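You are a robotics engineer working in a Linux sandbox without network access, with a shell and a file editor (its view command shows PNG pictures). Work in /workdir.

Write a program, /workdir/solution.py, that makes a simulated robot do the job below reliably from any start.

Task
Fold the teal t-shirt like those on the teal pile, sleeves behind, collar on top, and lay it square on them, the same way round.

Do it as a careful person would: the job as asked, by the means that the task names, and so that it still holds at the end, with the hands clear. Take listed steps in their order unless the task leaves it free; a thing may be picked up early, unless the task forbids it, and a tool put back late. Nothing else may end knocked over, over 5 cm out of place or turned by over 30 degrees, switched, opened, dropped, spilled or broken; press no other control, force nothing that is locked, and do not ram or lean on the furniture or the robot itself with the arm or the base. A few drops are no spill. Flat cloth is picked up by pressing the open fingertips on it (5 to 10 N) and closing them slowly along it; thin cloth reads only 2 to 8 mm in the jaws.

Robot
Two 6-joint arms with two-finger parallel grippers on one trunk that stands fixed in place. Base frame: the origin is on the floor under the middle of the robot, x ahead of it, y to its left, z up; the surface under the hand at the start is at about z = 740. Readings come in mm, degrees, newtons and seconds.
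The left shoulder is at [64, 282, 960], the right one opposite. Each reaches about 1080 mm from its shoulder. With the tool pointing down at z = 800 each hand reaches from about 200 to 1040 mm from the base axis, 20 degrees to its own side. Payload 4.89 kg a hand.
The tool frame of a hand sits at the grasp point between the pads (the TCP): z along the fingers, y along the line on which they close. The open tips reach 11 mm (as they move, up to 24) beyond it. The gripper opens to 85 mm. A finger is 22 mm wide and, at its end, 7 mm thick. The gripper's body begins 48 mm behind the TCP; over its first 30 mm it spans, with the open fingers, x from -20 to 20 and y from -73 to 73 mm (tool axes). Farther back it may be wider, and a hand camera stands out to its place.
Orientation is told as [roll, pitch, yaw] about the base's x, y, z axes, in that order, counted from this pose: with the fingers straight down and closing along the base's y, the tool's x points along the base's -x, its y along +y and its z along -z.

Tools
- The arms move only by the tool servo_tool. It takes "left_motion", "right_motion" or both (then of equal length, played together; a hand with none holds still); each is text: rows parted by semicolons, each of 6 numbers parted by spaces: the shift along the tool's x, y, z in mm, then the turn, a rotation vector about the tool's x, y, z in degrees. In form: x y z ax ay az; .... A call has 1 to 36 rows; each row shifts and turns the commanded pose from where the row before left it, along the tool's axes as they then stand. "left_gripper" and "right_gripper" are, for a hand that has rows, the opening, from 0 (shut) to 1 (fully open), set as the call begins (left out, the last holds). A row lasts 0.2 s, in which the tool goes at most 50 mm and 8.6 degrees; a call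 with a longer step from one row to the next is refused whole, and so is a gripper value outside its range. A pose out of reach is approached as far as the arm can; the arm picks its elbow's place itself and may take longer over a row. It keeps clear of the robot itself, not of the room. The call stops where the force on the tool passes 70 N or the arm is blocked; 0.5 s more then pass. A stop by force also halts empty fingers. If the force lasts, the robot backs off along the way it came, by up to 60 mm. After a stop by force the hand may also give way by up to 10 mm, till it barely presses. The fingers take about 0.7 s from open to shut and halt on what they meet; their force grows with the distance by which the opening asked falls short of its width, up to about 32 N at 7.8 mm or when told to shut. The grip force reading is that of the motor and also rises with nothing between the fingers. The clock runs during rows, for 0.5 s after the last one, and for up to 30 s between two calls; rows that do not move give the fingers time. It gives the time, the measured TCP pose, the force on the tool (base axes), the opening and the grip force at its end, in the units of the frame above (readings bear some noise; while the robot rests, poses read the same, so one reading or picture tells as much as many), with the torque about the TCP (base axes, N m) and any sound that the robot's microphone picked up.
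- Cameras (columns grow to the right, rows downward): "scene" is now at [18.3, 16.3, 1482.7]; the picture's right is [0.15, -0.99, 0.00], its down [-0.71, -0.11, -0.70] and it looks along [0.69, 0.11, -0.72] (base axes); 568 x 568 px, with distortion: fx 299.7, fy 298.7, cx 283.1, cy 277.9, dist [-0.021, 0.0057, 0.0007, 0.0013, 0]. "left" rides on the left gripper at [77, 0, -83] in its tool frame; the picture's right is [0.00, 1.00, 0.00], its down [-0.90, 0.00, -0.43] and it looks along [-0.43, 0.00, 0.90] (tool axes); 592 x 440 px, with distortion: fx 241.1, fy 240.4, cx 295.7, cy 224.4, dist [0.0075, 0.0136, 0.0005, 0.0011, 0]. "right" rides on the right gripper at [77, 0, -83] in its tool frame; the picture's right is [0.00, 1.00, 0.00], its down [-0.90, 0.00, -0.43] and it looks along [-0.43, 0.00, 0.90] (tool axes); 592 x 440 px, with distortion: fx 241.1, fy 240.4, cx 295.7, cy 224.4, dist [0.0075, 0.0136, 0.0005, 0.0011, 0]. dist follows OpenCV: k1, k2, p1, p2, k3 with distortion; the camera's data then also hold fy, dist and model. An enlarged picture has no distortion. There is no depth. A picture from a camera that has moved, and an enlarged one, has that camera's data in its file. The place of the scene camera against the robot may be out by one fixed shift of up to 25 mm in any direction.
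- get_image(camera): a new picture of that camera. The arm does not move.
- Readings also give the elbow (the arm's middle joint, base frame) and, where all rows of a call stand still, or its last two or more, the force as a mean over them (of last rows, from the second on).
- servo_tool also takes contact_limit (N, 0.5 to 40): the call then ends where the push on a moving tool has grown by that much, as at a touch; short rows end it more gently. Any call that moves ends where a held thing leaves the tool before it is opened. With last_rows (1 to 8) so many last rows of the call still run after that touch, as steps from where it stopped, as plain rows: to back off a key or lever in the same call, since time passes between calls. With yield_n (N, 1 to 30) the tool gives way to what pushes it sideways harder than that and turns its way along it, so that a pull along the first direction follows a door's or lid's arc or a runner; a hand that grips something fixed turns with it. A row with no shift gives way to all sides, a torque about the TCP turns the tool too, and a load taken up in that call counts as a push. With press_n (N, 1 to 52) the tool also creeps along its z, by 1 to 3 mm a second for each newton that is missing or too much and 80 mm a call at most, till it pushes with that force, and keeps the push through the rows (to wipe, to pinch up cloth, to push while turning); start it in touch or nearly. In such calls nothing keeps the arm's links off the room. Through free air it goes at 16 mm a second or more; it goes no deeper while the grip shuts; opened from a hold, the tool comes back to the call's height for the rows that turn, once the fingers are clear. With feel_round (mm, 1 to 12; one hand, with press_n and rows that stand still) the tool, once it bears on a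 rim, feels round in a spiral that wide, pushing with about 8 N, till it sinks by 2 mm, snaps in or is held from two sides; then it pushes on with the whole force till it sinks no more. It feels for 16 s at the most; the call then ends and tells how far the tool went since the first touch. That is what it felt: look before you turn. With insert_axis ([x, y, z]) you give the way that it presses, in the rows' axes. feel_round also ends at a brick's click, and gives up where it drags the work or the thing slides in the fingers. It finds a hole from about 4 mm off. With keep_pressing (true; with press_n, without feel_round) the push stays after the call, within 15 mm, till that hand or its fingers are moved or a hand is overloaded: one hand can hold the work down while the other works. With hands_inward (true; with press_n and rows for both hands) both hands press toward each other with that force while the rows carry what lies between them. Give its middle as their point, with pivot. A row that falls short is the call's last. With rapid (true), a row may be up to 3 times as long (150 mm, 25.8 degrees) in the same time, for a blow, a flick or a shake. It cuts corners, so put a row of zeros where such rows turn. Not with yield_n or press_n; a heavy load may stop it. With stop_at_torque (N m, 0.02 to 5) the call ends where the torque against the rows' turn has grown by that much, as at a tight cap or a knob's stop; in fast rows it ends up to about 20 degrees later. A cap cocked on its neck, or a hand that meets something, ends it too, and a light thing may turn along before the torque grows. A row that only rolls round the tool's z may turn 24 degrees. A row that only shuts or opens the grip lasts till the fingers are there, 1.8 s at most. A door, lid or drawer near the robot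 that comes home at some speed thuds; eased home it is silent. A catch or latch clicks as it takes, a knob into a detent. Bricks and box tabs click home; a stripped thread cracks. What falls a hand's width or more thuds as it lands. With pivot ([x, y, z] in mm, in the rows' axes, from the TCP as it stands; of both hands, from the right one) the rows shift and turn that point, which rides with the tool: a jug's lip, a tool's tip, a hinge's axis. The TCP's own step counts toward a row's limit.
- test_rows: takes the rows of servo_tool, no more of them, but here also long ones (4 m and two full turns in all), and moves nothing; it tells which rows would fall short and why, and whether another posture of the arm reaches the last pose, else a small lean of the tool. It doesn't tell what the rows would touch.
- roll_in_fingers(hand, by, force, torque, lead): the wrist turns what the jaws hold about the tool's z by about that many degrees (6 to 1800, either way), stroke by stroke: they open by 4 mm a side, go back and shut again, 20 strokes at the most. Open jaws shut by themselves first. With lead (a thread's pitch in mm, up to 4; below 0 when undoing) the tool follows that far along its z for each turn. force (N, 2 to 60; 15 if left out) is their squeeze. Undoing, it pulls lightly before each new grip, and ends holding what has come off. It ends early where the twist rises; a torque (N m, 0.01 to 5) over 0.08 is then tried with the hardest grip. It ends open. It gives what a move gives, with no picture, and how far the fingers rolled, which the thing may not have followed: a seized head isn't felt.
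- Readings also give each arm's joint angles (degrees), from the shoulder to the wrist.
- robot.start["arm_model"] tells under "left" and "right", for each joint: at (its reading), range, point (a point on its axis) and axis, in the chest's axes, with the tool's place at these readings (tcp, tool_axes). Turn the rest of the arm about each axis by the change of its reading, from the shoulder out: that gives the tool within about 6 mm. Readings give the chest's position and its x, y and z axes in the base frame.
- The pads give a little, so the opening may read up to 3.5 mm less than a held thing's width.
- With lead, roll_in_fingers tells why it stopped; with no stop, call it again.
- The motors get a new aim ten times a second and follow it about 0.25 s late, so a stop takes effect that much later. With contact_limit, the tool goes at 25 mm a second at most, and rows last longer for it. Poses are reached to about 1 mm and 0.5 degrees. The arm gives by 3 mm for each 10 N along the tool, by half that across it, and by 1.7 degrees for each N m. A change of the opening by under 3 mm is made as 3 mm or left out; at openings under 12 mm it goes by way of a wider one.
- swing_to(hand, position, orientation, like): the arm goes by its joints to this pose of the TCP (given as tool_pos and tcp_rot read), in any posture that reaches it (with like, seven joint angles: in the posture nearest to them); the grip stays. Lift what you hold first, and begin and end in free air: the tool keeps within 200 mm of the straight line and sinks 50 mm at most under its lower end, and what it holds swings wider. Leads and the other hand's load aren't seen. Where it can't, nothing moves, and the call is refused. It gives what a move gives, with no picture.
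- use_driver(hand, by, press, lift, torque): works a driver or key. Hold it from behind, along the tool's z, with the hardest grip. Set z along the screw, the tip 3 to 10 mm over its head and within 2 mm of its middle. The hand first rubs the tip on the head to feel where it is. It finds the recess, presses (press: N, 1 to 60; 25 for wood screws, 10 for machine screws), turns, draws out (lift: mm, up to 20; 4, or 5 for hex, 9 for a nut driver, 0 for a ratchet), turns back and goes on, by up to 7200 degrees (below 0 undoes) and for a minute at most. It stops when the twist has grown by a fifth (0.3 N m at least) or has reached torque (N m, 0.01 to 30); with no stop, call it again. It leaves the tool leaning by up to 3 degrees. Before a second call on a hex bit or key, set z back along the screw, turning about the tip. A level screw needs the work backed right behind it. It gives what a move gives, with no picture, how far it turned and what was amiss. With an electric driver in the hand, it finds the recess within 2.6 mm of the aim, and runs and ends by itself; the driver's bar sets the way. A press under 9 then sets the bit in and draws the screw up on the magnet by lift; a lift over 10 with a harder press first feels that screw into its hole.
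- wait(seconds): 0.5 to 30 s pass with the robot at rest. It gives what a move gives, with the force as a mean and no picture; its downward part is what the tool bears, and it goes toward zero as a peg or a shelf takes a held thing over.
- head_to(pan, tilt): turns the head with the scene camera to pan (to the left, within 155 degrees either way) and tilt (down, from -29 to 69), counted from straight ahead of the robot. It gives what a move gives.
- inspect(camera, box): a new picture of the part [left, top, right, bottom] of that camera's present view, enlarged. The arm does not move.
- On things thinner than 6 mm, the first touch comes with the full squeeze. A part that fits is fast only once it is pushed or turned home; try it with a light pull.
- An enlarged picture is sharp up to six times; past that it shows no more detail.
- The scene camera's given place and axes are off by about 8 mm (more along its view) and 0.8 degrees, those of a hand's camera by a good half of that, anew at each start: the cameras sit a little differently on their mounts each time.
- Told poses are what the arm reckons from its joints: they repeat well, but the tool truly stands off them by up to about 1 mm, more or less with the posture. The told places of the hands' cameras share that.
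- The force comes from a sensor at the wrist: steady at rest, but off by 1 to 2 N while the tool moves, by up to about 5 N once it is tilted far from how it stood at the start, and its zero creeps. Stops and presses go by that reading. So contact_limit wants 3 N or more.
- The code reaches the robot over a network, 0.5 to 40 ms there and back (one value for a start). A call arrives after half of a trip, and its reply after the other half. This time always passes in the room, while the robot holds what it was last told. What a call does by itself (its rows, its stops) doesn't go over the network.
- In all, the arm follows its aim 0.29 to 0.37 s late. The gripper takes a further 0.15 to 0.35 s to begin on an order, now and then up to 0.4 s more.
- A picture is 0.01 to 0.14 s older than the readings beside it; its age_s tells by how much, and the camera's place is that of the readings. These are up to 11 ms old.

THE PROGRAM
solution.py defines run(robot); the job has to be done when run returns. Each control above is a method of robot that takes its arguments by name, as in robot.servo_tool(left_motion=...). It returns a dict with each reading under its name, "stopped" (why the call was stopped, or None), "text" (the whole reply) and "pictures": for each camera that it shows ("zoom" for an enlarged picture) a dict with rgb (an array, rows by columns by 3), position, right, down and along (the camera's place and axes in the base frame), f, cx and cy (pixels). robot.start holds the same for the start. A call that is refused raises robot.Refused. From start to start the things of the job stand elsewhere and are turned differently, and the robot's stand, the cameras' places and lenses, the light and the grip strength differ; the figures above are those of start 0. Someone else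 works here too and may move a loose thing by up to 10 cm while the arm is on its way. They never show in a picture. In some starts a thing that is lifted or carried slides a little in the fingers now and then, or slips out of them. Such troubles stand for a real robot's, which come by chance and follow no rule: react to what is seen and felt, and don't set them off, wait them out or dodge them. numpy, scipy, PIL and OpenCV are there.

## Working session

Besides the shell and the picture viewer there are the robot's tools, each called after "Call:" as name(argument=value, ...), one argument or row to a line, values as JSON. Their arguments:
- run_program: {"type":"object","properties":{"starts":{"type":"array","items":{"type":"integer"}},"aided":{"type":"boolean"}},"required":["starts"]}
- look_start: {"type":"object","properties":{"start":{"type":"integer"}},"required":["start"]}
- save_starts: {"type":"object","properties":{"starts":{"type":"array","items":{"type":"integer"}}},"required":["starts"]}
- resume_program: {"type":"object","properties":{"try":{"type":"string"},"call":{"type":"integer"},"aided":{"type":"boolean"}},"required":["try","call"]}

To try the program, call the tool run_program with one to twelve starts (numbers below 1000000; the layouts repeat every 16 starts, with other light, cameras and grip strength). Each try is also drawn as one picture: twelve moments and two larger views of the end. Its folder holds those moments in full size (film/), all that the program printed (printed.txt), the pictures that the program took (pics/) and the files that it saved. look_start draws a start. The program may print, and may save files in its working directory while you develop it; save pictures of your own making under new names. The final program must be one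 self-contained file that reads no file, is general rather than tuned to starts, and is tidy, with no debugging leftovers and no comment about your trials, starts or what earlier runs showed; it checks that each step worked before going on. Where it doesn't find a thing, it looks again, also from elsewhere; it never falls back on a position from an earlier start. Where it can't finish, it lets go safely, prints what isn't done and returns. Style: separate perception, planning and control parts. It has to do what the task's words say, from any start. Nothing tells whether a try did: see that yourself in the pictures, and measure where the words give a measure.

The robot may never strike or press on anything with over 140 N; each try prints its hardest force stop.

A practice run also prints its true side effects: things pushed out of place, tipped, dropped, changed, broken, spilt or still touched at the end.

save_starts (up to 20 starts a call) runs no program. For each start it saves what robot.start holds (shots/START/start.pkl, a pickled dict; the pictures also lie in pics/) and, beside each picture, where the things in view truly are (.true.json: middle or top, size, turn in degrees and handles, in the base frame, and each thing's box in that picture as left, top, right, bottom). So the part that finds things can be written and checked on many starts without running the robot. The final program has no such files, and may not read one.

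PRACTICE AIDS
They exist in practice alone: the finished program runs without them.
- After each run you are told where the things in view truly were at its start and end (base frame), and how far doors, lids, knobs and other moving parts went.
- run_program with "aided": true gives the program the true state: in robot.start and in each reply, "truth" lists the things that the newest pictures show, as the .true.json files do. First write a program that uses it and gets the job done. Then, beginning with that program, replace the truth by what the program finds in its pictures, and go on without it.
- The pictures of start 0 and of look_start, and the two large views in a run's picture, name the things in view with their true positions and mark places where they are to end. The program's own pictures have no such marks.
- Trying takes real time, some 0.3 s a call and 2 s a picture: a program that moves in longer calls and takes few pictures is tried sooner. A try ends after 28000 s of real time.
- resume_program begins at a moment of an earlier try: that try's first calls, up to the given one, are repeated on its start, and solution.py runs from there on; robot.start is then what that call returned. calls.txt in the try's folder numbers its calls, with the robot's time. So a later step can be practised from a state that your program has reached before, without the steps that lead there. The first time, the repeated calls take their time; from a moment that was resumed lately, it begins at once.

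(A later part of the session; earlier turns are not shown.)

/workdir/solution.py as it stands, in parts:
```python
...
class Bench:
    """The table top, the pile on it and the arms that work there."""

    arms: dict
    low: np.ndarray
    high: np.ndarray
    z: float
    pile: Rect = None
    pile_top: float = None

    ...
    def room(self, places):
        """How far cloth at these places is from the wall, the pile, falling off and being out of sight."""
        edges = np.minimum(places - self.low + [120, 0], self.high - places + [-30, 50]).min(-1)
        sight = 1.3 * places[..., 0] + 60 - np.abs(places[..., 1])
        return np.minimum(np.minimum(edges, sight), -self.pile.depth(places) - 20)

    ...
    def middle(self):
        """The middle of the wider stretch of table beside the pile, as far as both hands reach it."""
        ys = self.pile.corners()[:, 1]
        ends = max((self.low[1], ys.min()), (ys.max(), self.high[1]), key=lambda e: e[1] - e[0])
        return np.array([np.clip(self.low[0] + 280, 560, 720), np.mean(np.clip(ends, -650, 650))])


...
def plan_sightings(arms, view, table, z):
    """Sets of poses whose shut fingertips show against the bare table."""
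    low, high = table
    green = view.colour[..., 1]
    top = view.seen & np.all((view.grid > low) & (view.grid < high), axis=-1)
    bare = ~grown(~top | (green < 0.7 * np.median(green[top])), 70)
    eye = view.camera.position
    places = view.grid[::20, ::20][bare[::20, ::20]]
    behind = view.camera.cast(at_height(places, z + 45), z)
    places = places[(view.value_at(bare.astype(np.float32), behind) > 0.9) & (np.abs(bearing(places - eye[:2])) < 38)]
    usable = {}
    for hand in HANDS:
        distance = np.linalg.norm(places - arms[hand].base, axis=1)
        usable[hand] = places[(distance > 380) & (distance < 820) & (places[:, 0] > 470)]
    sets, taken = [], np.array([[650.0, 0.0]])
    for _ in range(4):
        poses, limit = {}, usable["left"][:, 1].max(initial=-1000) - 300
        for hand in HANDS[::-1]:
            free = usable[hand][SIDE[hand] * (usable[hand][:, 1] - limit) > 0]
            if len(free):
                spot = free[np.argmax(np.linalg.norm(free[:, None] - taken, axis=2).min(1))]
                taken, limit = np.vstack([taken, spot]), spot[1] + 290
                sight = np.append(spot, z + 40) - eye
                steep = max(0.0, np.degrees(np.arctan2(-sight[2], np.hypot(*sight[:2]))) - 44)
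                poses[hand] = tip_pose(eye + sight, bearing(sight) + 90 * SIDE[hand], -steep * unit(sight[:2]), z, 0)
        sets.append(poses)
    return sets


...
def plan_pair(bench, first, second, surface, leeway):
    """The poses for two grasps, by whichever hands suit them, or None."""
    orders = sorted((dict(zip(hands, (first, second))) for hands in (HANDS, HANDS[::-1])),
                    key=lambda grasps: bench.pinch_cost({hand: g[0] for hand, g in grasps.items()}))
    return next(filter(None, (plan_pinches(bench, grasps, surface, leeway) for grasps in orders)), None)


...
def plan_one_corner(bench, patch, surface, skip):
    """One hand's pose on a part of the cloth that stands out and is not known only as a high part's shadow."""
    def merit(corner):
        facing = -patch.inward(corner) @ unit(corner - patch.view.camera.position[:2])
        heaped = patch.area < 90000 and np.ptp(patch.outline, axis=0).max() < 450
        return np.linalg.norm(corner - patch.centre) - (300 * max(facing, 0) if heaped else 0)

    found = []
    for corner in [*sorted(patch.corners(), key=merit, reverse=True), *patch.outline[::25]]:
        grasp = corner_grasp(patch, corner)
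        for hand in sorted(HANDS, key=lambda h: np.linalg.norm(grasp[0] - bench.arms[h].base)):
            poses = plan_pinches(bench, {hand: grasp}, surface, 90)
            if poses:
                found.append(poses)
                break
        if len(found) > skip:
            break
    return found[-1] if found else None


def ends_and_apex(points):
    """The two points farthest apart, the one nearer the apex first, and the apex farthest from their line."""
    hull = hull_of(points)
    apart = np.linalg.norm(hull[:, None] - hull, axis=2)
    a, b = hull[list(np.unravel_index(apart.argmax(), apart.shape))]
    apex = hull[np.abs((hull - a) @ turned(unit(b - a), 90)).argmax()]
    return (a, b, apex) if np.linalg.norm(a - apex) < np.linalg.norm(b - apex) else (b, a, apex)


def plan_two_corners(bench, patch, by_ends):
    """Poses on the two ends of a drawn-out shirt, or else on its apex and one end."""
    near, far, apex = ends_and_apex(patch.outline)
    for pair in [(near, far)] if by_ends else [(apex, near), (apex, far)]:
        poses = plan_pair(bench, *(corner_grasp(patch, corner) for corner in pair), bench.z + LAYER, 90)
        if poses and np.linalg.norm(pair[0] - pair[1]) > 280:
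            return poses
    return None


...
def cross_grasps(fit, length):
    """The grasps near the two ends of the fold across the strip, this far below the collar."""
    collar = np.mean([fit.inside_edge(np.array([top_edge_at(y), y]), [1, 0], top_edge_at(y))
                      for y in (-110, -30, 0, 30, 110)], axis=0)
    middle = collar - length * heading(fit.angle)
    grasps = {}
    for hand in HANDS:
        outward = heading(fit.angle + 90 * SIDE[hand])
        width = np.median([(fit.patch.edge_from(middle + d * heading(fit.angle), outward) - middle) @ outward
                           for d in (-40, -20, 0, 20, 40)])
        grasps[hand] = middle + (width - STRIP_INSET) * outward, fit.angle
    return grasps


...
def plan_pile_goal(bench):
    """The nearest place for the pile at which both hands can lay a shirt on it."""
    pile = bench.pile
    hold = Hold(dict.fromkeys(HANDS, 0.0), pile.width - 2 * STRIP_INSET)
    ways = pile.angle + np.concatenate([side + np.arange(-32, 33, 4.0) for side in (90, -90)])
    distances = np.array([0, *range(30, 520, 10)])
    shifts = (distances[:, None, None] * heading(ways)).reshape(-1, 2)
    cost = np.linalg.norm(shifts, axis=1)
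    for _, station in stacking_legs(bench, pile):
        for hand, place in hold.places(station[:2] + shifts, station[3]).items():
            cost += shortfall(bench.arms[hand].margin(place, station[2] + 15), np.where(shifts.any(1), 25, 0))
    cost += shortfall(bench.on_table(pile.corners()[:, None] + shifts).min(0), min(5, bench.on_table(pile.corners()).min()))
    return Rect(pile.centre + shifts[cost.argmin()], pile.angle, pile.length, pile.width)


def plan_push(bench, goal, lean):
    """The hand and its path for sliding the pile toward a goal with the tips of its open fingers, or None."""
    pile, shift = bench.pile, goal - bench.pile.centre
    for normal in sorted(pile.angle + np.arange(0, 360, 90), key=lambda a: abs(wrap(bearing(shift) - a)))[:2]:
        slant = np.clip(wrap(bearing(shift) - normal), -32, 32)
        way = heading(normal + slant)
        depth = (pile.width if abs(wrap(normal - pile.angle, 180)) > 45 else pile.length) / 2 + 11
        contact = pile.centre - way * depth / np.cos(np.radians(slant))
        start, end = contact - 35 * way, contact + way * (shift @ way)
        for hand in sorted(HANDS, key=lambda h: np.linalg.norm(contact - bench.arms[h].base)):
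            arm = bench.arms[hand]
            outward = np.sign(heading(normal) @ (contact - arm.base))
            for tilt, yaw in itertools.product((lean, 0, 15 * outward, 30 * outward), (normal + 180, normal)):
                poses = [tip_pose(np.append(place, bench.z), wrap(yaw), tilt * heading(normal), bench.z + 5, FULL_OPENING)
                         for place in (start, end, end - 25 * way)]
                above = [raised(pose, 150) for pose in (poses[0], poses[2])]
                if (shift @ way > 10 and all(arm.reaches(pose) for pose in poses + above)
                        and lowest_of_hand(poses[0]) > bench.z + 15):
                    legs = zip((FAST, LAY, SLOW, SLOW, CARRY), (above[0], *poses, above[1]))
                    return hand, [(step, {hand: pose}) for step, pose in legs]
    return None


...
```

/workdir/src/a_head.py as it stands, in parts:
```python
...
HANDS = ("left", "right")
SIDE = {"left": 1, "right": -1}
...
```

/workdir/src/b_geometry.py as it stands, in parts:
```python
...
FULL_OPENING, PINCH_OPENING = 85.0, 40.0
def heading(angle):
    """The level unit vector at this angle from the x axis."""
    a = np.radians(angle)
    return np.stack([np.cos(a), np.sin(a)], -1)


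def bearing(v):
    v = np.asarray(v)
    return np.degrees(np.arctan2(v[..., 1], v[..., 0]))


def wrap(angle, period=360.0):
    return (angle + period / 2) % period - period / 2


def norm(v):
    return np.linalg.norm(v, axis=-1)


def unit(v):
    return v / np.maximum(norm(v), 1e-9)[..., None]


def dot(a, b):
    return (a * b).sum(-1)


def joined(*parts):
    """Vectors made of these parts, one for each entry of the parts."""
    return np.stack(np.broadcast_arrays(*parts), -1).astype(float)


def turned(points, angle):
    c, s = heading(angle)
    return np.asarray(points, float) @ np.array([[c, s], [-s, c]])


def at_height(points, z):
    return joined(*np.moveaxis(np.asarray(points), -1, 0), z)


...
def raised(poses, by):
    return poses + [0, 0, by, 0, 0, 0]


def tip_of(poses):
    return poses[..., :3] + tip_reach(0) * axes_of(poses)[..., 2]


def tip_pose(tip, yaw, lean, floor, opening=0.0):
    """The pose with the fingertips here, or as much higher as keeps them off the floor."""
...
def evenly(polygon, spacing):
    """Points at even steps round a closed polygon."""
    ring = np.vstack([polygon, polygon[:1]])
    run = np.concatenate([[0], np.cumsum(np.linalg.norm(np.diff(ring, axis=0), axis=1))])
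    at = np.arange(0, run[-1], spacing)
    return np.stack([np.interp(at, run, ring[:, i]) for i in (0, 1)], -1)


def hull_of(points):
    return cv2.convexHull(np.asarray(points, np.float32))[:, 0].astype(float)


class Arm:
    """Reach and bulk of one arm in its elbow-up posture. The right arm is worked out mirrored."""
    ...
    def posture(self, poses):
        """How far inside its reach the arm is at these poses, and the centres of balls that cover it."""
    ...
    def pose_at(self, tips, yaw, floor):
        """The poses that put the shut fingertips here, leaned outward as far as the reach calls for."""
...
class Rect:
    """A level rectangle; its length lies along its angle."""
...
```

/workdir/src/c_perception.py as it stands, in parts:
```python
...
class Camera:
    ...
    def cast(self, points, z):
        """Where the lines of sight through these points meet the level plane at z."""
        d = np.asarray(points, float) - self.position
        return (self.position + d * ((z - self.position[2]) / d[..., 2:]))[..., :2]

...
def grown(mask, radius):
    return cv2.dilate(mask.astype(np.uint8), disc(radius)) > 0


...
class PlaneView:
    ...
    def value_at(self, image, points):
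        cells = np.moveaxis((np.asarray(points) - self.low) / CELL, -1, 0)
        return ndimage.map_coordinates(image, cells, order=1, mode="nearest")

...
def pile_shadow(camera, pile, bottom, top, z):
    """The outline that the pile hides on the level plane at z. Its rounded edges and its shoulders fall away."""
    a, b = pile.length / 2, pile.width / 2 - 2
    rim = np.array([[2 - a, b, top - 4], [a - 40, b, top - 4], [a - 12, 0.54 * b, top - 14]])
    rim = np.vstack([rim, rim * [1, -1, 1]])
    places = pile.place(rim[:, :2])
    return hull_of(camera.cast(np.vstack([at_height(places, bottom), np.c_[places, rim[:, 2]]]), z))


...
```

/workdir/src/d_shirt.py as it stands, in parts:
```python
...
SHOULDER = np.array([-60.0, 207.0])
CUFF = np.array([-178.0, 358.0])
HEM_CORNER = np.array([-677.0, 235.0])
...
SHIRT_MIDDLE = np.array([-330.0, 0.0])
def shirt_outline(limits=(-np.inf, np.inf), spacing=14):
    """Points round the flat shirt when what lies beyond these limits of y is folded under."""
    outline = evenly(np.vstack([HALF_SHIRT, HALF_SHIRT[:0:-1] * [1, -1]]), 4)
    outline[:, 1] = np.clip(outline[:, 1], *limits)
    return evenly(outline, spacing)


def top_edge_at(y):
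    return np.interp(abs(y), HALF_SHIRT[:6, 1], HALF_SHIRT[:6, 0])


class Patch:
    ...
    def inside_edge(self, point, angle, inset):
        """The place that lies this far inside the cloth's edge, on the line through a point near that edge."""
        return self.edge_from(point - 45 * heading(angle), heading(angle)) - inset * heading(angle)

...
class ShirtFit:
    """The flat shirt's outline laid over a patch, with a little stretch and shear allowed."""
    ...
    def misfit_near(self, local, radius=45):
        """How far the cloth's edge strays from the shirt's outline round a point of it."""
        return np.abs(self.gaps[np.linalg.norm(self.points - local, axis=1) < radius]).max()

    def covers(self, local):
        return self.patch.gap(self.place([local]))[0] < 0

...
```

View /tmp/o.png

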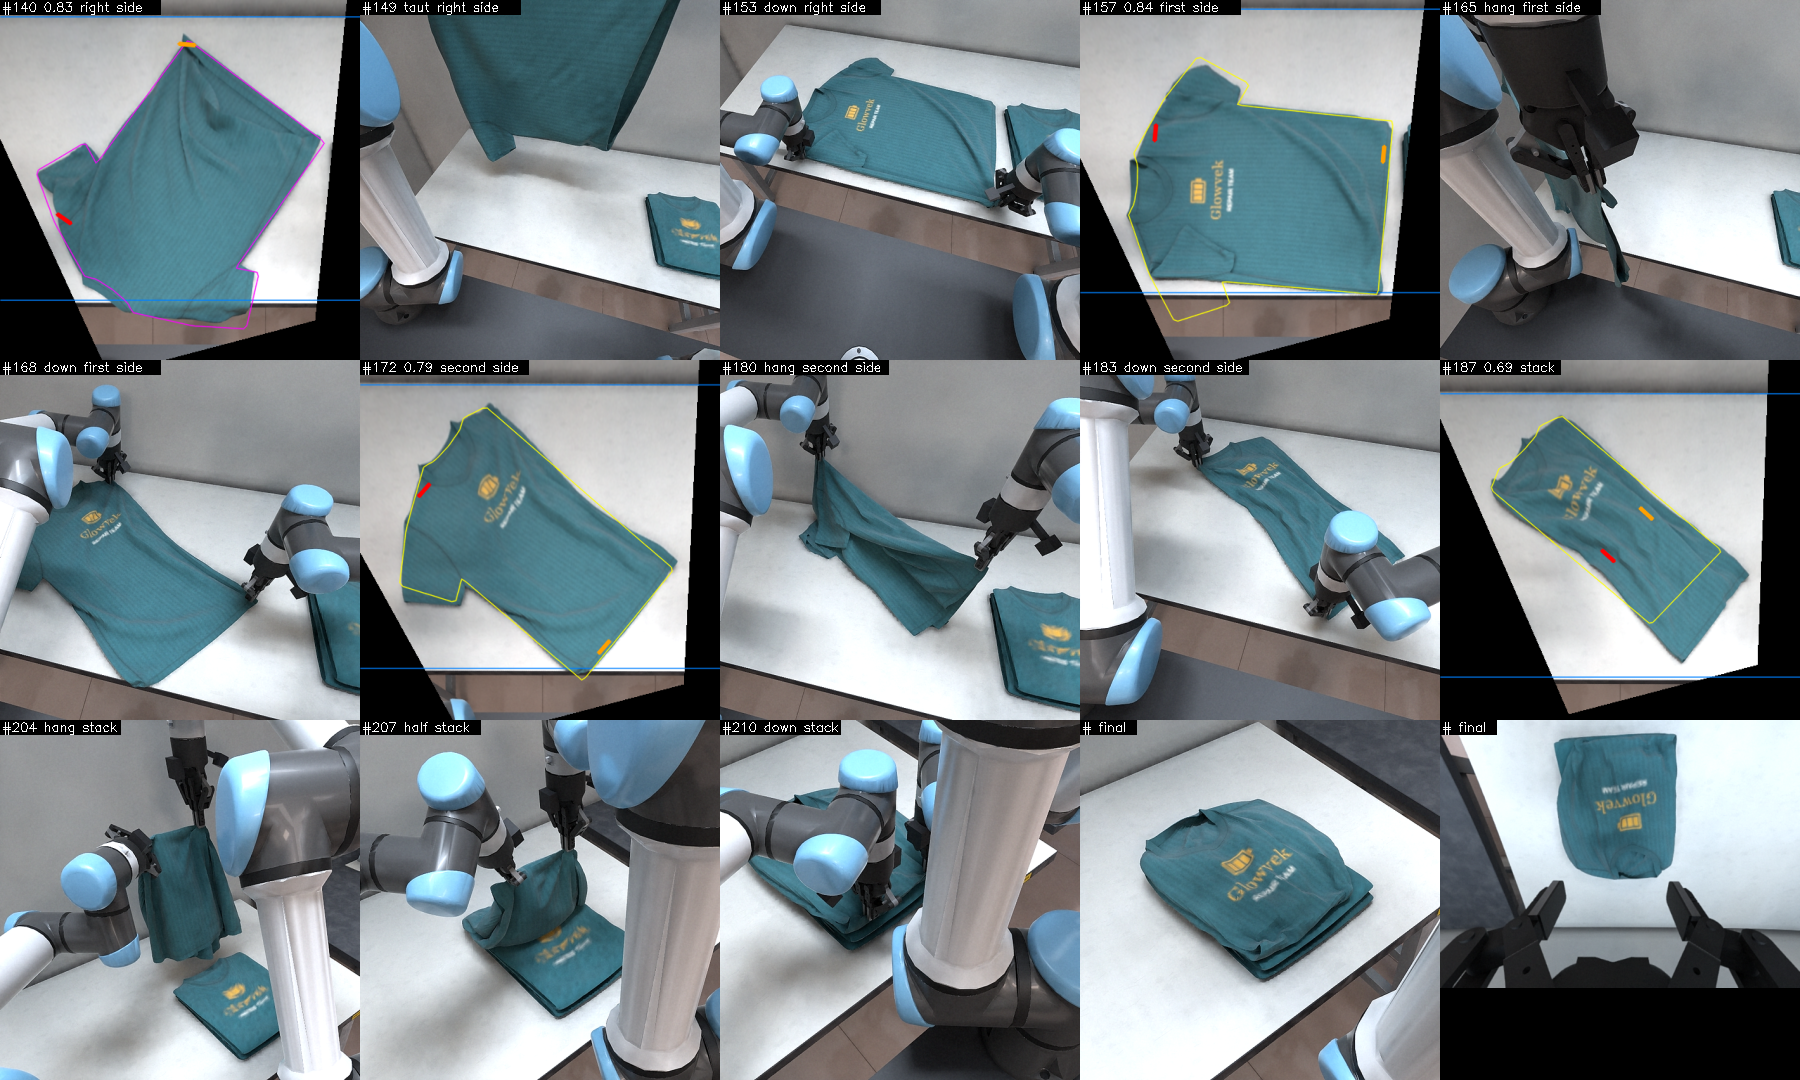

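```bash
cd /workdir; sed -n '/^#141 /,/^#213 /p' runs/008_start16/log.txt | cut -c1-175
```

```text
#141 servo 3/1944 t=208.4  |L[501,359,875][0,1,-35] F[-0.1,0.9,0.8] w40.0 g0 |R[945,36,875][0,-31,-5] F[-0.7,0.7,0.6] w40.0 g0
#142 servo 8/1952 t=209.9  |L[505,356,766][0,0,-35] F[0.8,0.7,3.2] w40.0 g0 |R[948,37,768][0,-32,-5] F[-0.3,1.0,0.9] w40.0 g0
#143 servo 9/1961 t=210.9 press_n |R[949,36,766][0,-32,-5] F[-0.5,1.1,0.4] w40.0 g0
#144 servo 9/1969 t=211.8 press_n |L[505,356,765][0,0,-35] F[0.4,0.9,6.6] w40.3 g1
#145 servo 55/2025 t=217.5  |L[505,355,767][0,0,-35] F[-0.2,0.5,8.7] w3.1 g12 |R[949,36,766][0,-32,-5] F[-0.7,1.1,0.8] w2.9 g39
#146 servo 34/2059 t=220.7  |L[671,432,1454][29,7,-88] F[-0.2,0.1,0.8] w3.1 g11 |R[664,-127,1455][39,-10,-64] F[-0.6,1.6,0.3] w2.3 g39
#147 servo 18/2077 t=222.7 contact_limit |L[671,456,1455][29,7,-88] F[-0.3,-1.6,-0.3] w3.1 g11 |R[664,-151,1455][39,-10,-64] F[-0.2,3.6,0.2] w2.3 g38 STOP stopped in row 2 (le
#148 get_i 2/2079 t=
#149 inspe 2/2080 t=
#150 get_i 2/2082 t=
FIT share 0.57 up 0 area 242 [244.75, 37.42, 91.87, -0.0, -0.09, -0.03] cpu 0.2
#151 servo 82/2165 t=229.8  |L[336,296,772][0,0,-90] F[1.0,-0.5,2.0] w2.9 g9 |R[338,-294,771][0,0,-60] F[0.8,1.0,0.3] w2.3 g38
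#152 get_i 2/2166 t=
#153 inspe 2/2168 t=
#154 servo 13/2181 t=231.4  |L[336,296,772][0,0,-90] F[0.4,-0.1,1.4] w39.5 g0 |R[338,-294,771][0,0,-60] F[0.6,0.3,0.2] w40.3 g0
#155 servo 17/2198 t=233.8  |L[500,351,1179][0,0,0] F[0.0,0.4,0.0] w39.5 g0 |R[500,-349,1178][0,0,0] F[0.0,-0.1,-0.6] w40.3 g0
#156 get_i 2/2200 t=
#157 inspe 1/2201 t=
FIT share 0.84 up 1 area 309 [546.52, 54.87, 84.81, 0.08, -0.0, -0.0] cpu 0.2
MOVE first side
#158 servo 3/2204 t=236.1  |L[710,302,876][0,0,84] F[-0.6,-0.1,0.4] w39.5 g0 |R[654,-294,875][0,0,85] F[-0.2,0.1,0.1] w40.3 g0
#159 servo 9/2213 t=237.6  |L[710,302,766][0,0,84] F[0.1,0.7,2.5] w39.5 g0 |R[654,-293,765][0,0,84] F[0.0,0.1,0.5] w40.3 g0
#160 servo 9/2222 t=238.5 press_n |L[710,302,766][0,0,84] F[-0.4,0.8,4.7] w39.5 g0
#161 servo 8/2230 t=239.4 press_n |R[654,-293,764][0,0,84] F[-0.2,-0.4,3.5] w40.3 g0
#162 servo 62/2291 t=245.1  |L[710,302,767][0,0,85] F[-0.9,0.8,6.6] w3.9 g9 |R[654,-294,766][0,0,84] F[-1.0,0.1,6.6] w3.6 g12
#163 servo 41/2332 t=249.7  |L[545,599,1269][0,0,50] F[-0.4,0.1,0.4] w3.6 g9 |R[160,141,1269][0,0,50] F[0.7,-0.2,-0.3] w3.6 g11
#164 get_i 2/2334 t=
#165 inspe 1/2336 t=
#166 servo 41/2377 t=254.1  |L[948,253,772][-8,-6,50] F[-1.2,1.7,3.3] w3.9 g8 |R[569,-203,772][0,0,50] F[-1.0,0.7,2.8] w3.6 g12
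#167 get_i 2/2379 t=
#168 inspe 2/2381 t=
#169 servo 14/2395 t=255.7  |L[948,253,771][-8,-6,50] F[0.0,1.2,2.9] w39.5 g0 |R[569,-203,771][0,0,50] F[-0.3,0.2,0.9] w39.5 g0
#170 servo 14/2408 t=258.9  |L[500,349,1178][0,0,0] F[0.6,0.4,0.4] w40.0 g0 |R[500,-351,1180][0,0,0] F[0.0,0.3,-0.4] w39.5 g0
#171 get_i 1/2410 t=
#172 inspe 1/2411 t=
FIT share 0.79 up 1 area 272 [675.28, 144.92, 49.94, 0.09, 0.02, -0.02] cpu 0.2
MOVE second side
#173 servo 3/2414 t=261.1  |L[756,434,875][0,1,49] F[-0.3,0.2,-0.2] w40.0 g0 |R[350,-36,876][0,0,49] F[0.6,-0.1,-0.1] w39.5 g0
#174 servo 7/2422 t=262.6  |L[758,436,766][0,0,49] F[-0.5,-0.3,3.7] w40.0 g1 |R[347,-34,765][0,-1,49] F[-0.6,-0.5,3.8] w40.0 g0
#175 servo 10/2431 t=263.5 press_n |L[758,436,766][0,0,49] F[-1.2,0.1,5.3] w40.0 g1
#176 servo 12/2443 t=264.4 press_n |R[347,-34,764][0,-1,49] F[-0.7,-0.7,5.3] w40.0 g1
#177 servo 83/2526 t=270.2  |L[759,436,767][0,0,49] F[0.9,-0.0,8.5] w3.9 g13 |R[348,-34,766][0,-1,49] F[0.5,-0.0,8.2] w2.9 g10
#178 servo 29/2555 t=272.7  |L[956,260,993][-16,-12,51] F[0.1,0.1,-0.7] w3.9 g12 |R[553,-211,996][0,0,49] F[0.0,0.8,-0.7] w2.3 g10
#179 get_i 3/2558 t=
#180 inspe 2/2560 t=
#181 servo 27/2587 t=275.3  |L[752,440,774][0,0,49] F[1.2,0.0,1.4] w3.9 g12 |R[344,-30,772][-1,0,48] F[0.3,-0.1,1.0] w2.3 g9
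#182 get_i 2/2588 t=
#183 inspe 2/2590 t=
#184 servo 12/2602 t=276.9  |L[752,440,774][0,0,49] F[1.3,0.4,1.1] w40.0 g0 |R[344,-30,772][0,0,48] F[0.1,-0.2,0.6] w40.8 g0
#185 servo 12/2614 t=280.0  |L[502,349,1180][0,0,0] F[0.7,0.2,1.1] w40.0 g0 |R[502,-350,1179][0,0,0] F[-0.1,0.4,-0.2] w40.3 g0
#186 get_i 2/2615 t=
#187 inspe 1/2617 t=
FIT share 0.69 up 1 area 176 [721.1, 183.65, 47.93, -0.08, -0.04, 0.03] cpu 0.2
#188 head_ 2/2620 t=282.3
#189 get_i 1/2621 t=
#190 inspe 1/2622 t=
PILE [ 562. -485.] [  1.8 359.6 279.  778.  738.8]
#191 servo 2/2624 t=284.5  |L[380,560,1150][0,0,0] F[1.0,0.8,0.2] w40.0 g0 |R[650,-664,904][0,0,-88] F[0.1,0.0,0.1] w85.3 g0
#192 servo 4/2627 t=287.8  |R[622,-612,904][0,0,-88] F[0.1,0.2,-0.3] w85.3 g0
#193 servo 2/2629 t=289.7  |L[500,350,1180][0,0,0] F[0.3,0.4,0.6] w40.0 g0 |R[500,-351,1183][0,0,0] F[-0.3,-0.1,0.1] w85.3 g0
#194 head_ 1/2630 t=290.8
#195 get_i 1/2631 t=
#196 inspe 1/2632 t=
PILE [ 547. -444.] [  2.8 360.2 273.9 778.  738.8]
MOVE stack
#197 servo 2/2634 t=293.1  |L[609,157,879][0,0,-42] F[0.6,0.1,0.8] w40.0 g0 |R[718,56,877][0,0,138] F[-0.1,-0.2,0.0] w40.0 g0
#198 servo 9/2644 t=294.6  |L[608,156,768][0,0,-42] F[0.7,0.7,1.8] w40.0 g0 |R[720,57,769][0,0,138] F[0.0,-0.3,1.8] w40.0 g0
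#199 servo 9/2653 t=295.6 press_n |L[608,156,767][0,0,-42] F[0.7,0.9,3.4] w40.0 g0
#200 servo 11/2663 t=296.5 press_n |R[720,57,768][0,0,138] F[-0.1,0.0,1.6] w40.0 g0
#201 servo 17/2680 t=298.0  |L[609,156,768][0,0,-42] F[0.5,1.2,5.0] w3.1 g39 |R[721,57,769][-1,0,138] F[0.0,0.2,3.5] w4.7 g39
#202 servo 158/2838 t=305.9  |L[734,-346,1169][76,-43,-121] F[-0.2,-0.6,-0.6] w2.9 g39 |R[755,-508,1190][0,0,93] F[-0.1,0.3,-0.6] w3.9 g39
#203 get_i 2/2840 t=
#204 inspe 2/2842 t=
#205 servo 55/2897 t=308.7  |L[556,-360,995][20,-23,-91] F[1.2,0.5,0.8] w2.9 g39 |R[571,-518,999][0,0,92] F[0.7,-0.2,0.4] w3.6 g39
#206 get_i 2/2899 t=
#207 inspe 2/2901 t=
#208 servo 54/2955 t=311.3  |L[379,-376,818][0,0,-88] F[1.5,0.7,1.4] w2.9 g39 |R[387,-528,818][0,0,93] F[2.0,0.3,2.9] w3.1 g38
#209 get_i 2/2956 t=
#210 inspe 2/2958 t=
#211 servo 25/2983 t=313.8  |L[378,-377,817][0,0,-88] F[0.1,1.1,0.7] w40.0 g0 |R[386,-529,817][0,0,93] F[0.5,-0.0,0.8] w40.3 g0
#212 servo 12/2996 t=316.2  |L[499,349,1178][-1,0,0] F[0.3,1.2,0.9] w40.0 g0 |R[500,-350,1180][0,0,0] F[0.1,0.0,0.0] w40.3 g0
#213 get_i 1/2997 t=
```

```bash
cd /workdir; cp -r src /tmp/src_old; cat > src/e_planning.py <<'EOF'
# ----------------------------------------------------------------------------------------
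# Planning: room for the arms, grasps and paths
# ----------------------------------------------------------------------------------------
# A path is a list of legs; a leg is (mm a row, {hand: pose}). A leg without poses is a pause.

FAST, CARRY, LAY, SLOW = 130.0, 70.0, 42.0, 20.0
STILL = (SLOW, {})
LOOKOUT = {hand: np.array([500.0, SIDE[hand] * 350, 1180, 0, 0, 0]) for hand in HANDS}
ASIDE = {hand: np.array([380.0, SIDE[hand] * 560, 1150, 0, 0, 0]) for hand in HANDS}
HOVER = 100.0
LAYER = 3.0
LEAST_MARGIN = -8.0


def shortfall(margin, wanted):
    return np.maximum(wanted - margin, 0.0) ** 2


@dataclass
class Bench:
    """The table top, the pile on it and the arms that work there."""

    arms: dict
    low: np.ndarray
    high: np.ndarray
    z: float
    pile: Rect = None
    pile_top: float = None

    def on_table(self, places):
        return np.minimum(places - self.low, self.high - places).min(-1)

    def room(self, places):
        """How far cloth at these places is from the wall, the pile, falling off and being out of sight."""
        edges = np.minimum(places - self.low + [120, 0], self.high - places + [-30, 50]).min(-1)
        sight = 1.3 * places[..., 0] + 60 - np.abs(places[..., 1])
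        return np.minimum(np.minimum(edges, sight), -self.pile.depth(places) - 20)

    def middle(self):
        """The middle of the wider stretch of table beside the pile, as far as both hands reach it."""
        ys = self.pile.corners()[:, 1]
        ends = max((self.low[1], ys.min()), (ys.max(), self.high[1]), key=lambda e: e[1] - e[0])
        return np.array([np.clip(self.low[0] + 280, 560, 720), np.mean(np.clip(ends, -650, 650))])

    def margin(self, poses):
        """How far the arms stay from the end of their reach, the wall, the table, the trunk and each other."""
        margins, bulk = [pose[..., 0] - 200 for pose in poses.values()], []
        for hand, arm in self.arms.items():
            reach, balls = arm.posture(poses.get(hand, ASIDE[hand]))
            clear = np.minimum(self.high[0] - balls[..., 0], balls[..., 2] - self.z + 15)
            clear[..., 5:] = np.minimum(clear[..., 5:], norm(balls[..., 5:, :2]) - 150)
            margins += [reach, (clear - Arm.RADII).min(-1)]
            bulk.append(balls.astype(np.float32))
        apart = norm(bulk[0][..., None, :] - bulk[1][..., None, :, :]) - Arm.RADII[:, None] - Arm.RADII
        return np.min(np.broadcast_arrays(*margins, apart.min((-2, -1)) - 38), axis=0)

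    def effort(self, poses):
        """How awkward these poses are."""
        return 5 * shortfall(self.margin(poses), 25) + 0.5 * sum(norm(pose[..., 4:]) ** 2 for pose in poses.values())

    def effort_at(self, places, z):
        """How awkward it is to have the fingertips over these places {hand: places}."""
        return self.effort({hand: self.arms[hand].pose_at(at_height(place, z), self.arms[hand].azimuth(place), self.z)
                            for hand, place in places.items()})

    def pinch_effort(self, places):
        return self.effort_at(places, self.z) + sum(
            3 * shortfall(self.on_table(place), 45) + 0.3 * shortfall(900 - norm(place - self.arms[hand].base), 0)
            for hand, place in places.items())


def by_hands(a, b):
    """Two places, shared out between the hands as their sides of the table suggest."""
    a_is_left = (dot(a - b, turned(unit(a + b + [400, 0]), 90)) > 0)[..., None]
    return {"left": np.where(a_is_left, a, b), "right": np.where(a_is_left, b, a)}


def plan_sightings(bench, view):
    """Sets of poses whose shut fingertips show against the bare table."""
    arms, z, eye = bench.arms, bench.z, view.camera.position
    green = view.colour[..., 1]
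    top = view.seen & (bench.on_table(view.grid) > 0)
    bare = ~grown(~top | (green < 0.7 * np.median(green[top])), 70)
    places = view.grid[::20, ::20][bare[::20, ::20]]
    behind = view.camera.cast(at_height(places, z + 45), z)
    places = places[(view.value_at(bare.astype(np.float32), behind) > 0.9) & (np.abs(bearing(places - eye[:2])) < 38)]
    usable = {}
    for hand in HANDS:
        distance = norm(places - arms[hand].base)
        usable[hand] = places[(distance > 380) & (distance < 820) & (places[:, 0] > 470)]
    sets, taken = [], np.array([[650.0, 0.0]])
    for _ in range(5):
        poses, limit = {}, usable["left"][:, 1].max(initial=-1000) - 300
        for hand in HANDS[::-1]:
            free = usable[hand][SIDE[hand] * (usable[hand][:, 1] - limit) > 0]
            if len(free):
                spot = free[np.argmax(norm(free[:, None] - taken).min(1))]
                taken, limit = np.vstack([taken, spot]), spot[1] + 290
                sight = np.append(spot, z + 40) - eye
                steep = max(0.0, np.degrees(np.arctan2(-sight[2], np.hypot(*sight[:2]))) - 44)
                pose = tip_pose(eye + sight, bearing(sight) + 90 * SIDE[hand], -steep * unit(sight[:2]), z)
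                poses = {**poses, hand: pose} if bench.margin({**poses, hand: pose}) > 0 else poses
        sets += [poses] if poses else []
    return sets


def pinch_options(bench, hand, grasp, surface, leeway, turn_to_come):
    """The best poses that set both open fingertips on the surface, and their costs.

    A grasp is a place and the way along which the fingers close, give or take the leeway.
    """
    place, closing = grasp
    azimuth = bench.arms[hand].azimuth(place)
    turn, flip, lean = (a.ravel() for a in np.meshgrid(np.arange(-leeway, leeway + 1, 15), (90, -90), (0, 12, 22, 32)))
    yaw = azimuth + wrap(closing + turn + flip - azimuth)
    outward = heading(yaw) * np.sign(np.cos(np.radians(yaw - azimuth)))[:, None]
    poses = tip_pose(np.append(place, surface), yaw, lean[:, None] * outward, surface, PINCH_OPENING)
    margin = np.minimum(bench.arms[hand].posture(poses)[0], bench.arms[hand].posture(raised(poses, HOVER))[0])
    cost = np.abs(turn) + 0.8 * lean + 0.15 * np.abs(yaw - azimuth) + 0.5 * np.maximum(np.abs(yaw + turn_to_come) - 110, 0)
    best = np.argsort(cost + shortfall(margin, 10))[:22]
    return poses[best], cost[best]


def plan_pinches(bench, grasps, surface, leeway, later_angle=90.0):
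    """The poses for grasps {hand: grasp}, or None if they can't be made."""
    if min(bench.on_table(place) for place, _ in grasps.values()) < 8:
        return None
    turn = wrap(later_angle - bearing(grasps["left"][0] - grasps["right"][0])) if len(grasps) == 2 else 0.0
    options = {hand: pinch_options(bench, hand, grasp, surface, leeway, turn) for hand, grasp in grasps.items()}
    picks = dict(zip(options, np.indices([len(cost) for _, cost in options.values()]).reshape(len(options), -1)))
    poses = {hand: options[hand][0][pick] for hand, pick in picks.items()}
    above = {**ASIDE, **{hand: raised(pose, HOVER) for hand, pose in poses.items()}}
    on_the_way = [{hand: LOOKOUT[hand] + share * (above[hand] - LOOKOUT[hand]) for hand in HANDS} for share in (0.75, 1)]
    margin = np.min([bench.margin(stage) for stage in (poses, *on_the_way)], axis=0)
    cost = sum(options[hand][1][pick] for hand, pick in picks.items()) + 0.1 * shortfall(margin, 20)
    best = np.argmin(cost + 1e4 * (margin < LEAST_MARGIN))
    return {hand: pose[best] for hand, pose in poses.items()} if margin[best] >= LEAST_MARGIN else None


def plan_pair(bench, first, second, surface, leeway):
    """The poses for two grasps, by whichever hands suit them, or None."""
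    if by_hands(first[0], second[0])["left"][1] != first[0][1]:
        first, second = second, first
    return (plan_pinches(bench, {"left": first, "right": second}, surface, leeway)
            or plan_pinches(bench, {"left": second, "right": first}, surface, leeway))


class Hold:
    """How the hands hold the cloth: a span apart on a line, each turned by its twist against that line.

    A station is [x, y, z, the line's angle, slack]: the hands are that much closer than the span.
    """

    def __init__(self, poses, stretch=0.0):
        tips = np.array([tip_of(poses[hand]) for hand in HANDS if hand in poses])
        line = tips[0, :2] - tips[-1, :2]
        angle = 90 + wrap(bearing(line) - 90) if len(tips) == 2 else 90.0
        self.twist = {hand: pose[3] - angle for hand, pose in poses.items()}
        self.span = norm(line) + stretch
        self.station = np.array([*tips.mean(0), angle, 0.0])

    def places(self, stations):
        half = np.maximum(self.span - stations[..., 4:], 0) / 2 * (len(self.twist) - 1) * heading(stations[..., 3])
        return {hand: stations[..., :2] + SIDE[hand] * half for hand in self.twist}

    def poses(self, arms, stations, floor):
        poses = {}
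        for hand, place in self.places(stations).items():
            yaw = stations[..., 3] + self.twist[hand] if len(self.twist) == 2 else arms[hand].azimuth(place)
            poses[hand] = arms[hand].pose_at(at_height(place, stations[..., 2]), yaw, floor)
        return poses

    def hung(self, points):
        """Where places on the table come to hang, as [drop, way along the line], and the side on which most lie."""
        along, across = turned(points - self.station[:2], -self.station[3]).T
        return joined(np.abs(across), along), int(np.sign(across.mean()))

    def path(self, bench, legs, least=LEAST_MARGIN):
        """The path through legs of (mm a row, station), each eased in and out; None if the arms can't follow it."""
        path, start = [], self.station
        for step, end in legs:
            change = end - start
            extent = norm(change[:3]) + np.radians(abs(change[3])) * self.span / 2 + abs(change[4]) / 2
            share = np.linspace(0, 1, int(extent / step) + 2)[1:, None]
            share -= np.sin(2 * np.pi * share) / (4 * np.pi)
            poses = self.poses(bench.arms, start + share * change, bench.z + 5)
            if bench.margin(poses).min() < least:
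                return None
            path += [(1.7 * step, dict(zip(poses, row))) for row in zip(*poses.values())]
            start = end
        return path


def lay_legs(centre, angle, trail, length, surface, drag, step, slack):
    """The legs that lay hanging cloth down so that it trails from the hands, and then ease its tension."""
    def station(place, height, slack=0.0):
        return joined(*np.moveaxis(place, -1, 0), surface + height, angle, slack)

    start = centre + trail * (length + drag)
    return [(CARRY, station(start, length + 50)), (SLOW, station(start, length + 8)),
            (step, station(centre, 10)), (SLOW, station(centre, 10, slack))]


def plan_lay(bench, hold, first_legs, outline, sides, later_cost, drag, step, slack):
    """The cost of the best place to lay the hanging cloth, and the legs that do it; None if there is none.

    The outline is given as [drop, way along the hands' line]. Of the sides {side: cost}, 1 brings
    the face that looks at the robot to the top. later_cost tells what a place means for the next steps.
    """
    length, two = outline[:, 0].max(), len(hold.twist) == 2
    x, y, angle, side = (a.ravel() for a in np.meshgrid(
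        np.arange(bench.low[0] + 25, bench.high[0] - 40, 32), np.arange(max(bench.low[1], -600), min(bench.high[1], 800), 32),
        np.arange(-10, 191, 10) if two else np.arange(0, 360, 15), list(sides)))
    centre, along, trail = joined(x, y), heading(angle), heading(angle + 90 * side)
    line = angle if two else np.full(len(angle), 90.0)
    _, (_, start), (_, end), _ = lay_legs(centre, line, trail, length, bench.z, drag, step, slack)
    possible = np.ones(len(centre), bool)
    for stations in (start, end):
        for hand, place in hold.places(stations).items():
            possible &= (norm(place - bench.arms[hand].base) < 1080) & (place[:, 0] > 200)
            possible &= bench.on_table(place) > (15 if stations is end else -400)

    def placing(picks):
        return lambda point: centre[picks] + point[0] * trail[picks] + point[1] * along[picks]

    picks = np.flatnonzero(possible)
    rim = np.array([placing(picks)(point) for point in evenly(hull_of(outline), 110)])
    cost = 2 * shortfall(bench.room(rim).min(0), 15) + 0.4 * shortfall(bench.on_table(rim), 0).mean(0)
    cost += 0.003 * norm(rim.mean(0) - bench.middle()) ** 2 + np.where(side[picks] > 0, sides.get(1, 0), sides.get(-1, 0))
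    for most, more in ((3000, lambda i: bench.effort(hold.poses(bench.arms, end[i], bench.z + 5))),
                       (2000, lambda i: 5 * shortfall(bench.margin(hold.poses(bench.arms, start[i], bench.z + 5)), 25)),
                       (1200, lambda i: later_cost(placing(i)))):
        best = np.argsort(cost)[:most]
        picks, cost = picks[best], cost[best] + (more(picks[best]) if len(best) else 0)
    for i in np.argsort(cost)[np.unique(np.geomspace(1, max(len(cost), 1), 14).astype(int) - 1)[:len(cost)]]:
        legs = first_legs + lay_legs(centre[picks[i]], line[picks[i]], trail[picks[i]], length, bench.z, drag, step, slack)
        if hold.path(bench, legs, 0.0 if cost[i] < 3000 else LEAST_MARGIN):
            return cost[i], legs
    return None


# ----------------------------------------------------------------------------------------
# Planning: spreading the shirt
# ----------------------------------------------------------------------------------------

WRONG_FACE_COST = 15000.0


def corner_grasp(patch, corner):
    inward = patch.inward(corner)
    return corner + 22 * inward, bearing(inward)


def plan_one_corner(bench, patch, surface, skip):
    """One hand's pose on a part of the cloth that stands out and is not known only as a high part's shadow."""
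    def merit(corner):
        facing = -patch.inward(corner) @ unit(corner - patch.view.camera.position[:2])
        heaped = patch.area < 90000 and np.ptp(patch.outline, axis=0).max() < 450
        return norm(corner - patch.centre) - (300 * max(facing, 0) if heaped else 0)

    found = []
    for corner in [*sorted(patch.corners(), key=merit, reverse=True), *patch.outline[::25]]:
        grasp = corner_grasp(patch, corner)
        hands = sorted(HANDS, key=lambda hand: norm(grasp[0] - bench.arms[hand].base))
        poses = next(filter(None, (plan_pinches(bench, {hand: grasp}, surface, 90) for hand in hands)), None)
        found += [poses] if poses else []
        if len(found) > skip:
            break
    return found[-1] if found else None


def ends_and_apex(points):
    """The two points farthest apart, the one nearer the apex first, and the apex farthest from their line."""
    hull = hull_of(points)
    apart = norm(hull[:, None] - hull)
    a, b = hull[list(np.unravel_index(apart.argmax(), apart.shape))]
    apex = hull[np.abs((hull - a) @ turned(unit(b - a), 90)).argmax()]
    return (a, b, apex) if norm(a - apex) < norm(b - apex) else (b, a, apex)


def plan_two_corners(bench, patch, by_ends):
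    """Poses on the two ends of a drawn-out shirt, or else on its apex and one end."""
    near, far, apex = ends_and_apex(patch.outline)
    for pair in [(near, far)] if by_ends else [(apex, near), (apex, far)]:
        poses = plan_pair(bench, *(corner_grasp(patch, corner) for corner in pair), bench.z + LAYER, 90)
        if poses and norm(pair[0] - pair[1]) > 280:
            return poses
    return None


def clear_edges(fit):
    """The shirt's edges that lie clear at both ends, as {(end, end): their two grasps}."""
    ends, corners = {}, fit.patch.corners()
    for side in fit.open_sides:
        for name, point in (("hem", HEM_CORNER * [1, side]), ("cuff", CUFF * [1, side])):
            corner = min(corners, key=lambda c: norm(c - fit.place(point)), default=None)
            if fit.misfit_near(point, 40) < 16 and corner is not None and norm(corner - fit.place(point)) < 45:
                ends[name, side] = corner_grasp(fit.patch, corner)[0]
        for y in (SHOULDER[1] - 70, SHOULDER[1] - 15):
            point = np.array([top_edge_at(y), y * side])
            if fit.misfit_near(point, 35) < 14:
                ends["shoulder", side] = fit.patch.inside_edge(fit.place(point), fit.angle, 22)
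    edges = [(("hem", side), (name, side)) for side in (1, -1) for name in ("shoulder", "cuff")]
    edges += [((name, 1), (name, -1)) for name in ("hem", "shoulder")]
    return {edge: [(ends[end], bearing(ends[edge[0]] - ends[edge[1]]) + 90) for end in edge]
            for edge in edges if all(end in ends for end in edge)}


def fold_line_ends(y):
    return np.array([[top_edge_at(y), y], [HEM_CORNER[0], y]])


def plan_flat_lay(bench, hold, first_legs, outline, fold_lines, face_side):
    """The cost and legs for laying the open shirt face up so that it can be folded along one of these lines.

    Each fold line comes with a third point, on the side of the shirt's body.
    """
    def later_cost(place):
        costs = []
        for top, hem, body in ([place(point) for point in line] for line in fold_lines):
            away = unit(body - (top + hem) / 2)[:, 0]
            costs.append(bench.pinch_effort(by_hands(top, hem)) + 2500 * (1 + away) ** 2)
        return np.min(costs, axis=0)

    sides = {face_side: 0.0, -face_side: WRONG_FACE_COST}
    return plan_lay(bench, hold, first_legs, outline, sides, later_cost, 45, LAY * 1.2, 10)


def fold_lines_of(fit, fold_y, sides):
    return [fit.place([*fold_line_ends(side * fold_y), [SHIRT_MIDDLE[0], 0]]) for side in sides]


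def plan_edge(bench, fit, penalties):
    """The edge by which the shirt is best lifted and laid flat, and the poses for it; None if there is none."""
    plans = []
    for edge, grasps in clear_edges(fit).items():
        poses = plan_pair(bench, *grasps, bench.z + LAYER, 90)
        if poses:
            hold = Hold(poses, 20)
            outline, body_side = hold.hung(fit.place(shirt_outline()))
            sides = [side for side in (1, -1) if edge != (("hem", side), ("shoulder", side))]
            lines = [hold.hung(line)[0] for line in fold_lines_of(fit, bench.pile.width / 2, sides)]
            legs = plan_showing(bench, hold)
            plan = legs and plan_flat_lay(bench, hold, legs, outline, lines, body_side if fit.face_up else -body_side)
            plans += [(plan[0] + penalties.get(edge_name(edge), 0), edge_name(edge), poses)] if plan else []
    return min(plans, key=lambda plan: plan[0])[1:] if plans else None


def edge_name(edge):
    return f"{edge[0][0]} and {edge[1][0]}"


def plan_showing(bench, hold):
    """The legs that lift the cloth and let it hang free before the camera, or None."""
    height, y = 710 if len(hold.twist) == 2 else 790, np.clip(bench.middle()[1], -200, 200)
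    for x, early in itertools.product((680, 620, 560, 500), (0.1, 0.35)):
        shown = np.array([x, y, bench.z + height, 90, 30])
        legs = [(CARRY, hold.station + [early, early, 0.3, early, 1] * (shown - hold.station)), (CARRY * 1.2, shown)]
        if hold.path(bench, legs) and hold.path(bench, legs + [(FAST, shown - [0, 0, 0, 0, 150])]):
            return legs
    return None


def plan_spreading_lay(bench, hold, hanging):
    """The legs that lay the shown cloth down so that the grasps that come next are within reach, or None."""
    outline = hanging.outline[::4].clip([0, -np.inf])
    length = outline[:, 0].max()
    if len(hold.twist) == 1:
        outline = np.array([[0, 0], [150, 110], [length, 70], [length, -70], [150, -110]])
        pair, sides, step = [[20, 0], [length - 20, 0]], {1: 0.0}, CARRY
    else:
        fit = ShirtFit(hanging)
        if fit.share > 0.4 and hanging.area > 200000:
            free = [side for side in (1, -1) if fit.covers(SLEEVE * [1, side])] or [1, -1]
            lines = [line.clip([0, -np.inf]) for line in fold_lines_of(fit, bench.pile.width / 2, free)]
            plan = plan_flat_lay(bench, hold, [], outline, lines, -1 if hanging.logo is None else 1)
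            return plan and plan[1]
        near, _, apex = ends_and_apex(outline)
        pair, sides, step = (apex, near), {1: 0.0, -1: 0.0}, LAY * 1.2
    plan = plan_lay(bench, hold, [], outline, sides, lambda place: bench.pinch_effort(by_hands(*map(place, pair))), 45, step, 10)
    return plan and plan[1]


# ----------------------------------------------------------------------------------------
# Planning: folding and stacking
# ----------------------------------------------------------------------------------------

STRETCH = 40.0
CREST = 5.0
STRIP_INSET = 26.0
TUCK_OVERSHOOT = 12.0
STACK_DRAG = 25.0


def fold_grasps(fit, side, top_y, hem_y):
    """The grasps at the two ends of a lengthwise fold, this far from the middle of the collar and of the hem."""
    collar, corner = fit.collar(), fit.hem_corner(side)
    top = fit.patch.inside_edge(collar.place(fold_line_ends(side * top_y)[0]), collar.angle, 22)
    hem = fit.patch.inside_edge(corner.place(fold_line_ends(side * hem_y)[1]), corner.angle + 180, 17)
    return [(place, bearing(top - hem) + 90) for place in (top, hem)]


def plan_first_fold(bench, poses, fit, side, pile_goal):
    """The cost and legs for lifting the shirt by a fold line and laying it down on that side's flap, or None."""
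    hold, half = Hold(poses, STRETCH), bench.pile.width / 2

    def hung(points):
        return hold.hung(fit.place(points))[0]

    outline = hung(shirt_outline((-np.inf, half) if side > 0 else (-half, np.inf)))
    body_side = hold.hung(fit.place([SHIRT_MIDDLE]))[1]
    strip = hung(evenly(hull_of(shirt_outline((-half, half))), 110))
    second, peeled = (hung(fold_line_ends(side * y)) for y in (-half, CUFF[1] - 2 * half))
    crossing = hung([[-bench.pile.length, SIDE[hand] * (half - STRIP_INSET)] for hand in HANDS])

    def later_cost(place):
        cost = bench.pinch_effort(by_hands(*map(place, second))) + bench.pinch_effort(dict(zip(HANDS, map(place, crossing))))
        cost += bench.effort_at(by_hands(*map(place, peeled)), bench.z + CUFF[1] - half)
        rim = np.array([place(point) for point in strip])
        return cost + 3 * shortfall(-pile_goal.depth(rim).max(0), 25) + 3 * shortfall(bench.on_table(rim).min(0), 10)

    height = outline[:, 0].max() + 50
    for centre in (hold.station[:2] + 0.35 * height * heading(hold.station[3] + 90 * body_side), bench.middle()):
        lift = [(CARRY, np.array([*centre, bench.z + height, hold.station[3], 0]))]
        if hold.path(bench, lift, 0.0):
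            return plan_lay(bench, hold, lift, outline, {body_side: 0.0}, later_cost, 35, LAY, STRETCH)
    return None


def plan_tuck(bench, poses, fit):
    """The legs that peel the cloth back till the flap hangs free and lay it down again on that flap, or None."""
    hold, flap = Hold(poses, STRETCH), CUFF[1] - bench.pile.width / 2
    to_body = heading(hold.station[3] + 90 * hold.hung(fit.place([SHIRT_MIDDLE]))[1])
    back = hold.station + [*((flap + 20) * to_body), flap + 15, 0, 0]
    end = hold.station + [*(-TUCK_OVERSHOOT * to_body), 10, 0, 0]
    legs = [(LAY, back), (SLOW, back), (SLOW, back), (LAY * 0.8, end), (SLOW, end + [0, 0, 0, 0, STRETCH])]
    return legs if hold.path(bench, legs) else None


def cross_grasps(strip, length):
    """The grasps near the two ends of the fold across the strip, this far below the collar."""
    return {hand: (strip.frame.place([-length, strip.edge_at(-length, SIDE[hand]) - SIDE[hand] * STRIP_INSET]), strip.frame.angle)
            for hand in HANDS}


def stacking_legs(bench, pile):
    legs = lay_legs(pile.place([-pile.length / 2 + 12, 0]), pile.angle + 90, heading(pile.angle), pile.length - 5,
                    bench.pile_top + 3 * LAYER, STACK_DRAG, SLOW * 1.4, 0.0)
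    return [(min(step, LAY), station) for step, station in legs]


def plan_strip_lift(bench, poses, to_collar):
    """The legs that lift the strip by its cross fold, from where it can be taken to the pile; or None."""
    hold, onward = Hold(poses, 10), stacking_legs(bench, bench.pile)
    for least, back, turn in itertools.product((10.0, LEAST_MARGIN), (0.8, 0.5, 0.2), (0.0, 0.5)):
        top = hold.station + [*(back * bench.pile.length * to_collar), 0, 0, 0]
        top[2:4] = onward[0][1][2], top[3] + turn * (onward[0][1][3] - top[3])
        if hold.path(bench, [(LAY, top)], least) and hold.path(bench, [(LAY, top)] + onward):
            return [(LAY, top)]
    return None


def plan_pile_goal(bench):
    """The nearest place for the pile at which both hands can lay a shirt on it."""
    pile = bench.pile
    hold = Hold({hand: np.array([0, SIDE[hand] * (pile.width / 2 - STRIP_INSET), 0, 90 * -SIDE[hand], 0, 0]) for hand in HANDS})
    ways = pile.angle + np.concatenate([side + np.arange(-32, 33, 8.0) for side in (90, -90)])
    shifts = np.vstack([[0, 0], (np.arange(30, 560, 15)[:, None, None] * heading(ways)).reshape(-1, 2)])
    cost = norm(shifts)
    for _, station in stacking_legs(bench, pile)[:3]:
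        poses = hold.poses(bench.arms, station + joined(*shifts.T, 0, 0, 0), bench.z)
        cost += shortfall(bench.margin(poses), np.where(shifts.any(1), 22, 8))
    cost += shortfall(bench.on_table(pile.corners()[:, None] + shifts).min(0), min(5, bench.on_table(pile.corners()).min()))
    return Rect(pile.centre + shifts[cost.argmin()], pile.angle, pile.length, pile.width)


def plan_push(bench, goal, lean):
    """The hand and its path for sliding the pile toward a goal with the tips of its open fingers, or None."""
    pile, shift = bench.pile, goal - bench.pile.centre
    for normal in sorted(pile.angle + np.arange(0, 360, 90), key=lambda a: abs(wrap(bearing(shift) - a)))[:2]:
        slant = np.clip(wrap(bearing(shift) - normal), -32, 32)
        way = heading(normal + slant)
        depth = (pile.width if abs(wrap(normal - pile.angle, 180)) > 45 else pile.length) / 2 + 11
        contact = pile.centre - way * depth / np.cos(np.radians(slant))
        end = contact + way * (shift @ way)
        tips = at_height([contact - 35 * way, end, end - 25 * way], bench.z)
        for hand in sorted(HANDS, key=lambda h: norm(contact - bench.arms[h].base)):
            arm = bench.arms[hand]
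            outward, azimuth = np.sign(heading(normal) @ (contact - arm.base)), arm.azimuth(contact)
            for tilt, yaw in itertools.product((lean, 0, 15 * outward, 30 * outward), (normal + 180, normal)):
                poses = tip_pose(tips, azimuth + wrap(yaw - azimuth), tilt * heading(normal), bench.z + 5, FULL_OPENING)
                poses = np.vstack([raised(poses[0], 130), poses, raised(poses[2], 130)])
                if shift @ way > 10 and bench.margin({hand: poses}).min() > 0:
                    return hand, [(step, {hand: pose}) for step, pose in zip((FAST, LAY, SLOW, SLOW, CARRY), poses)]
    return None


EOF
```

```text
(no output)
```

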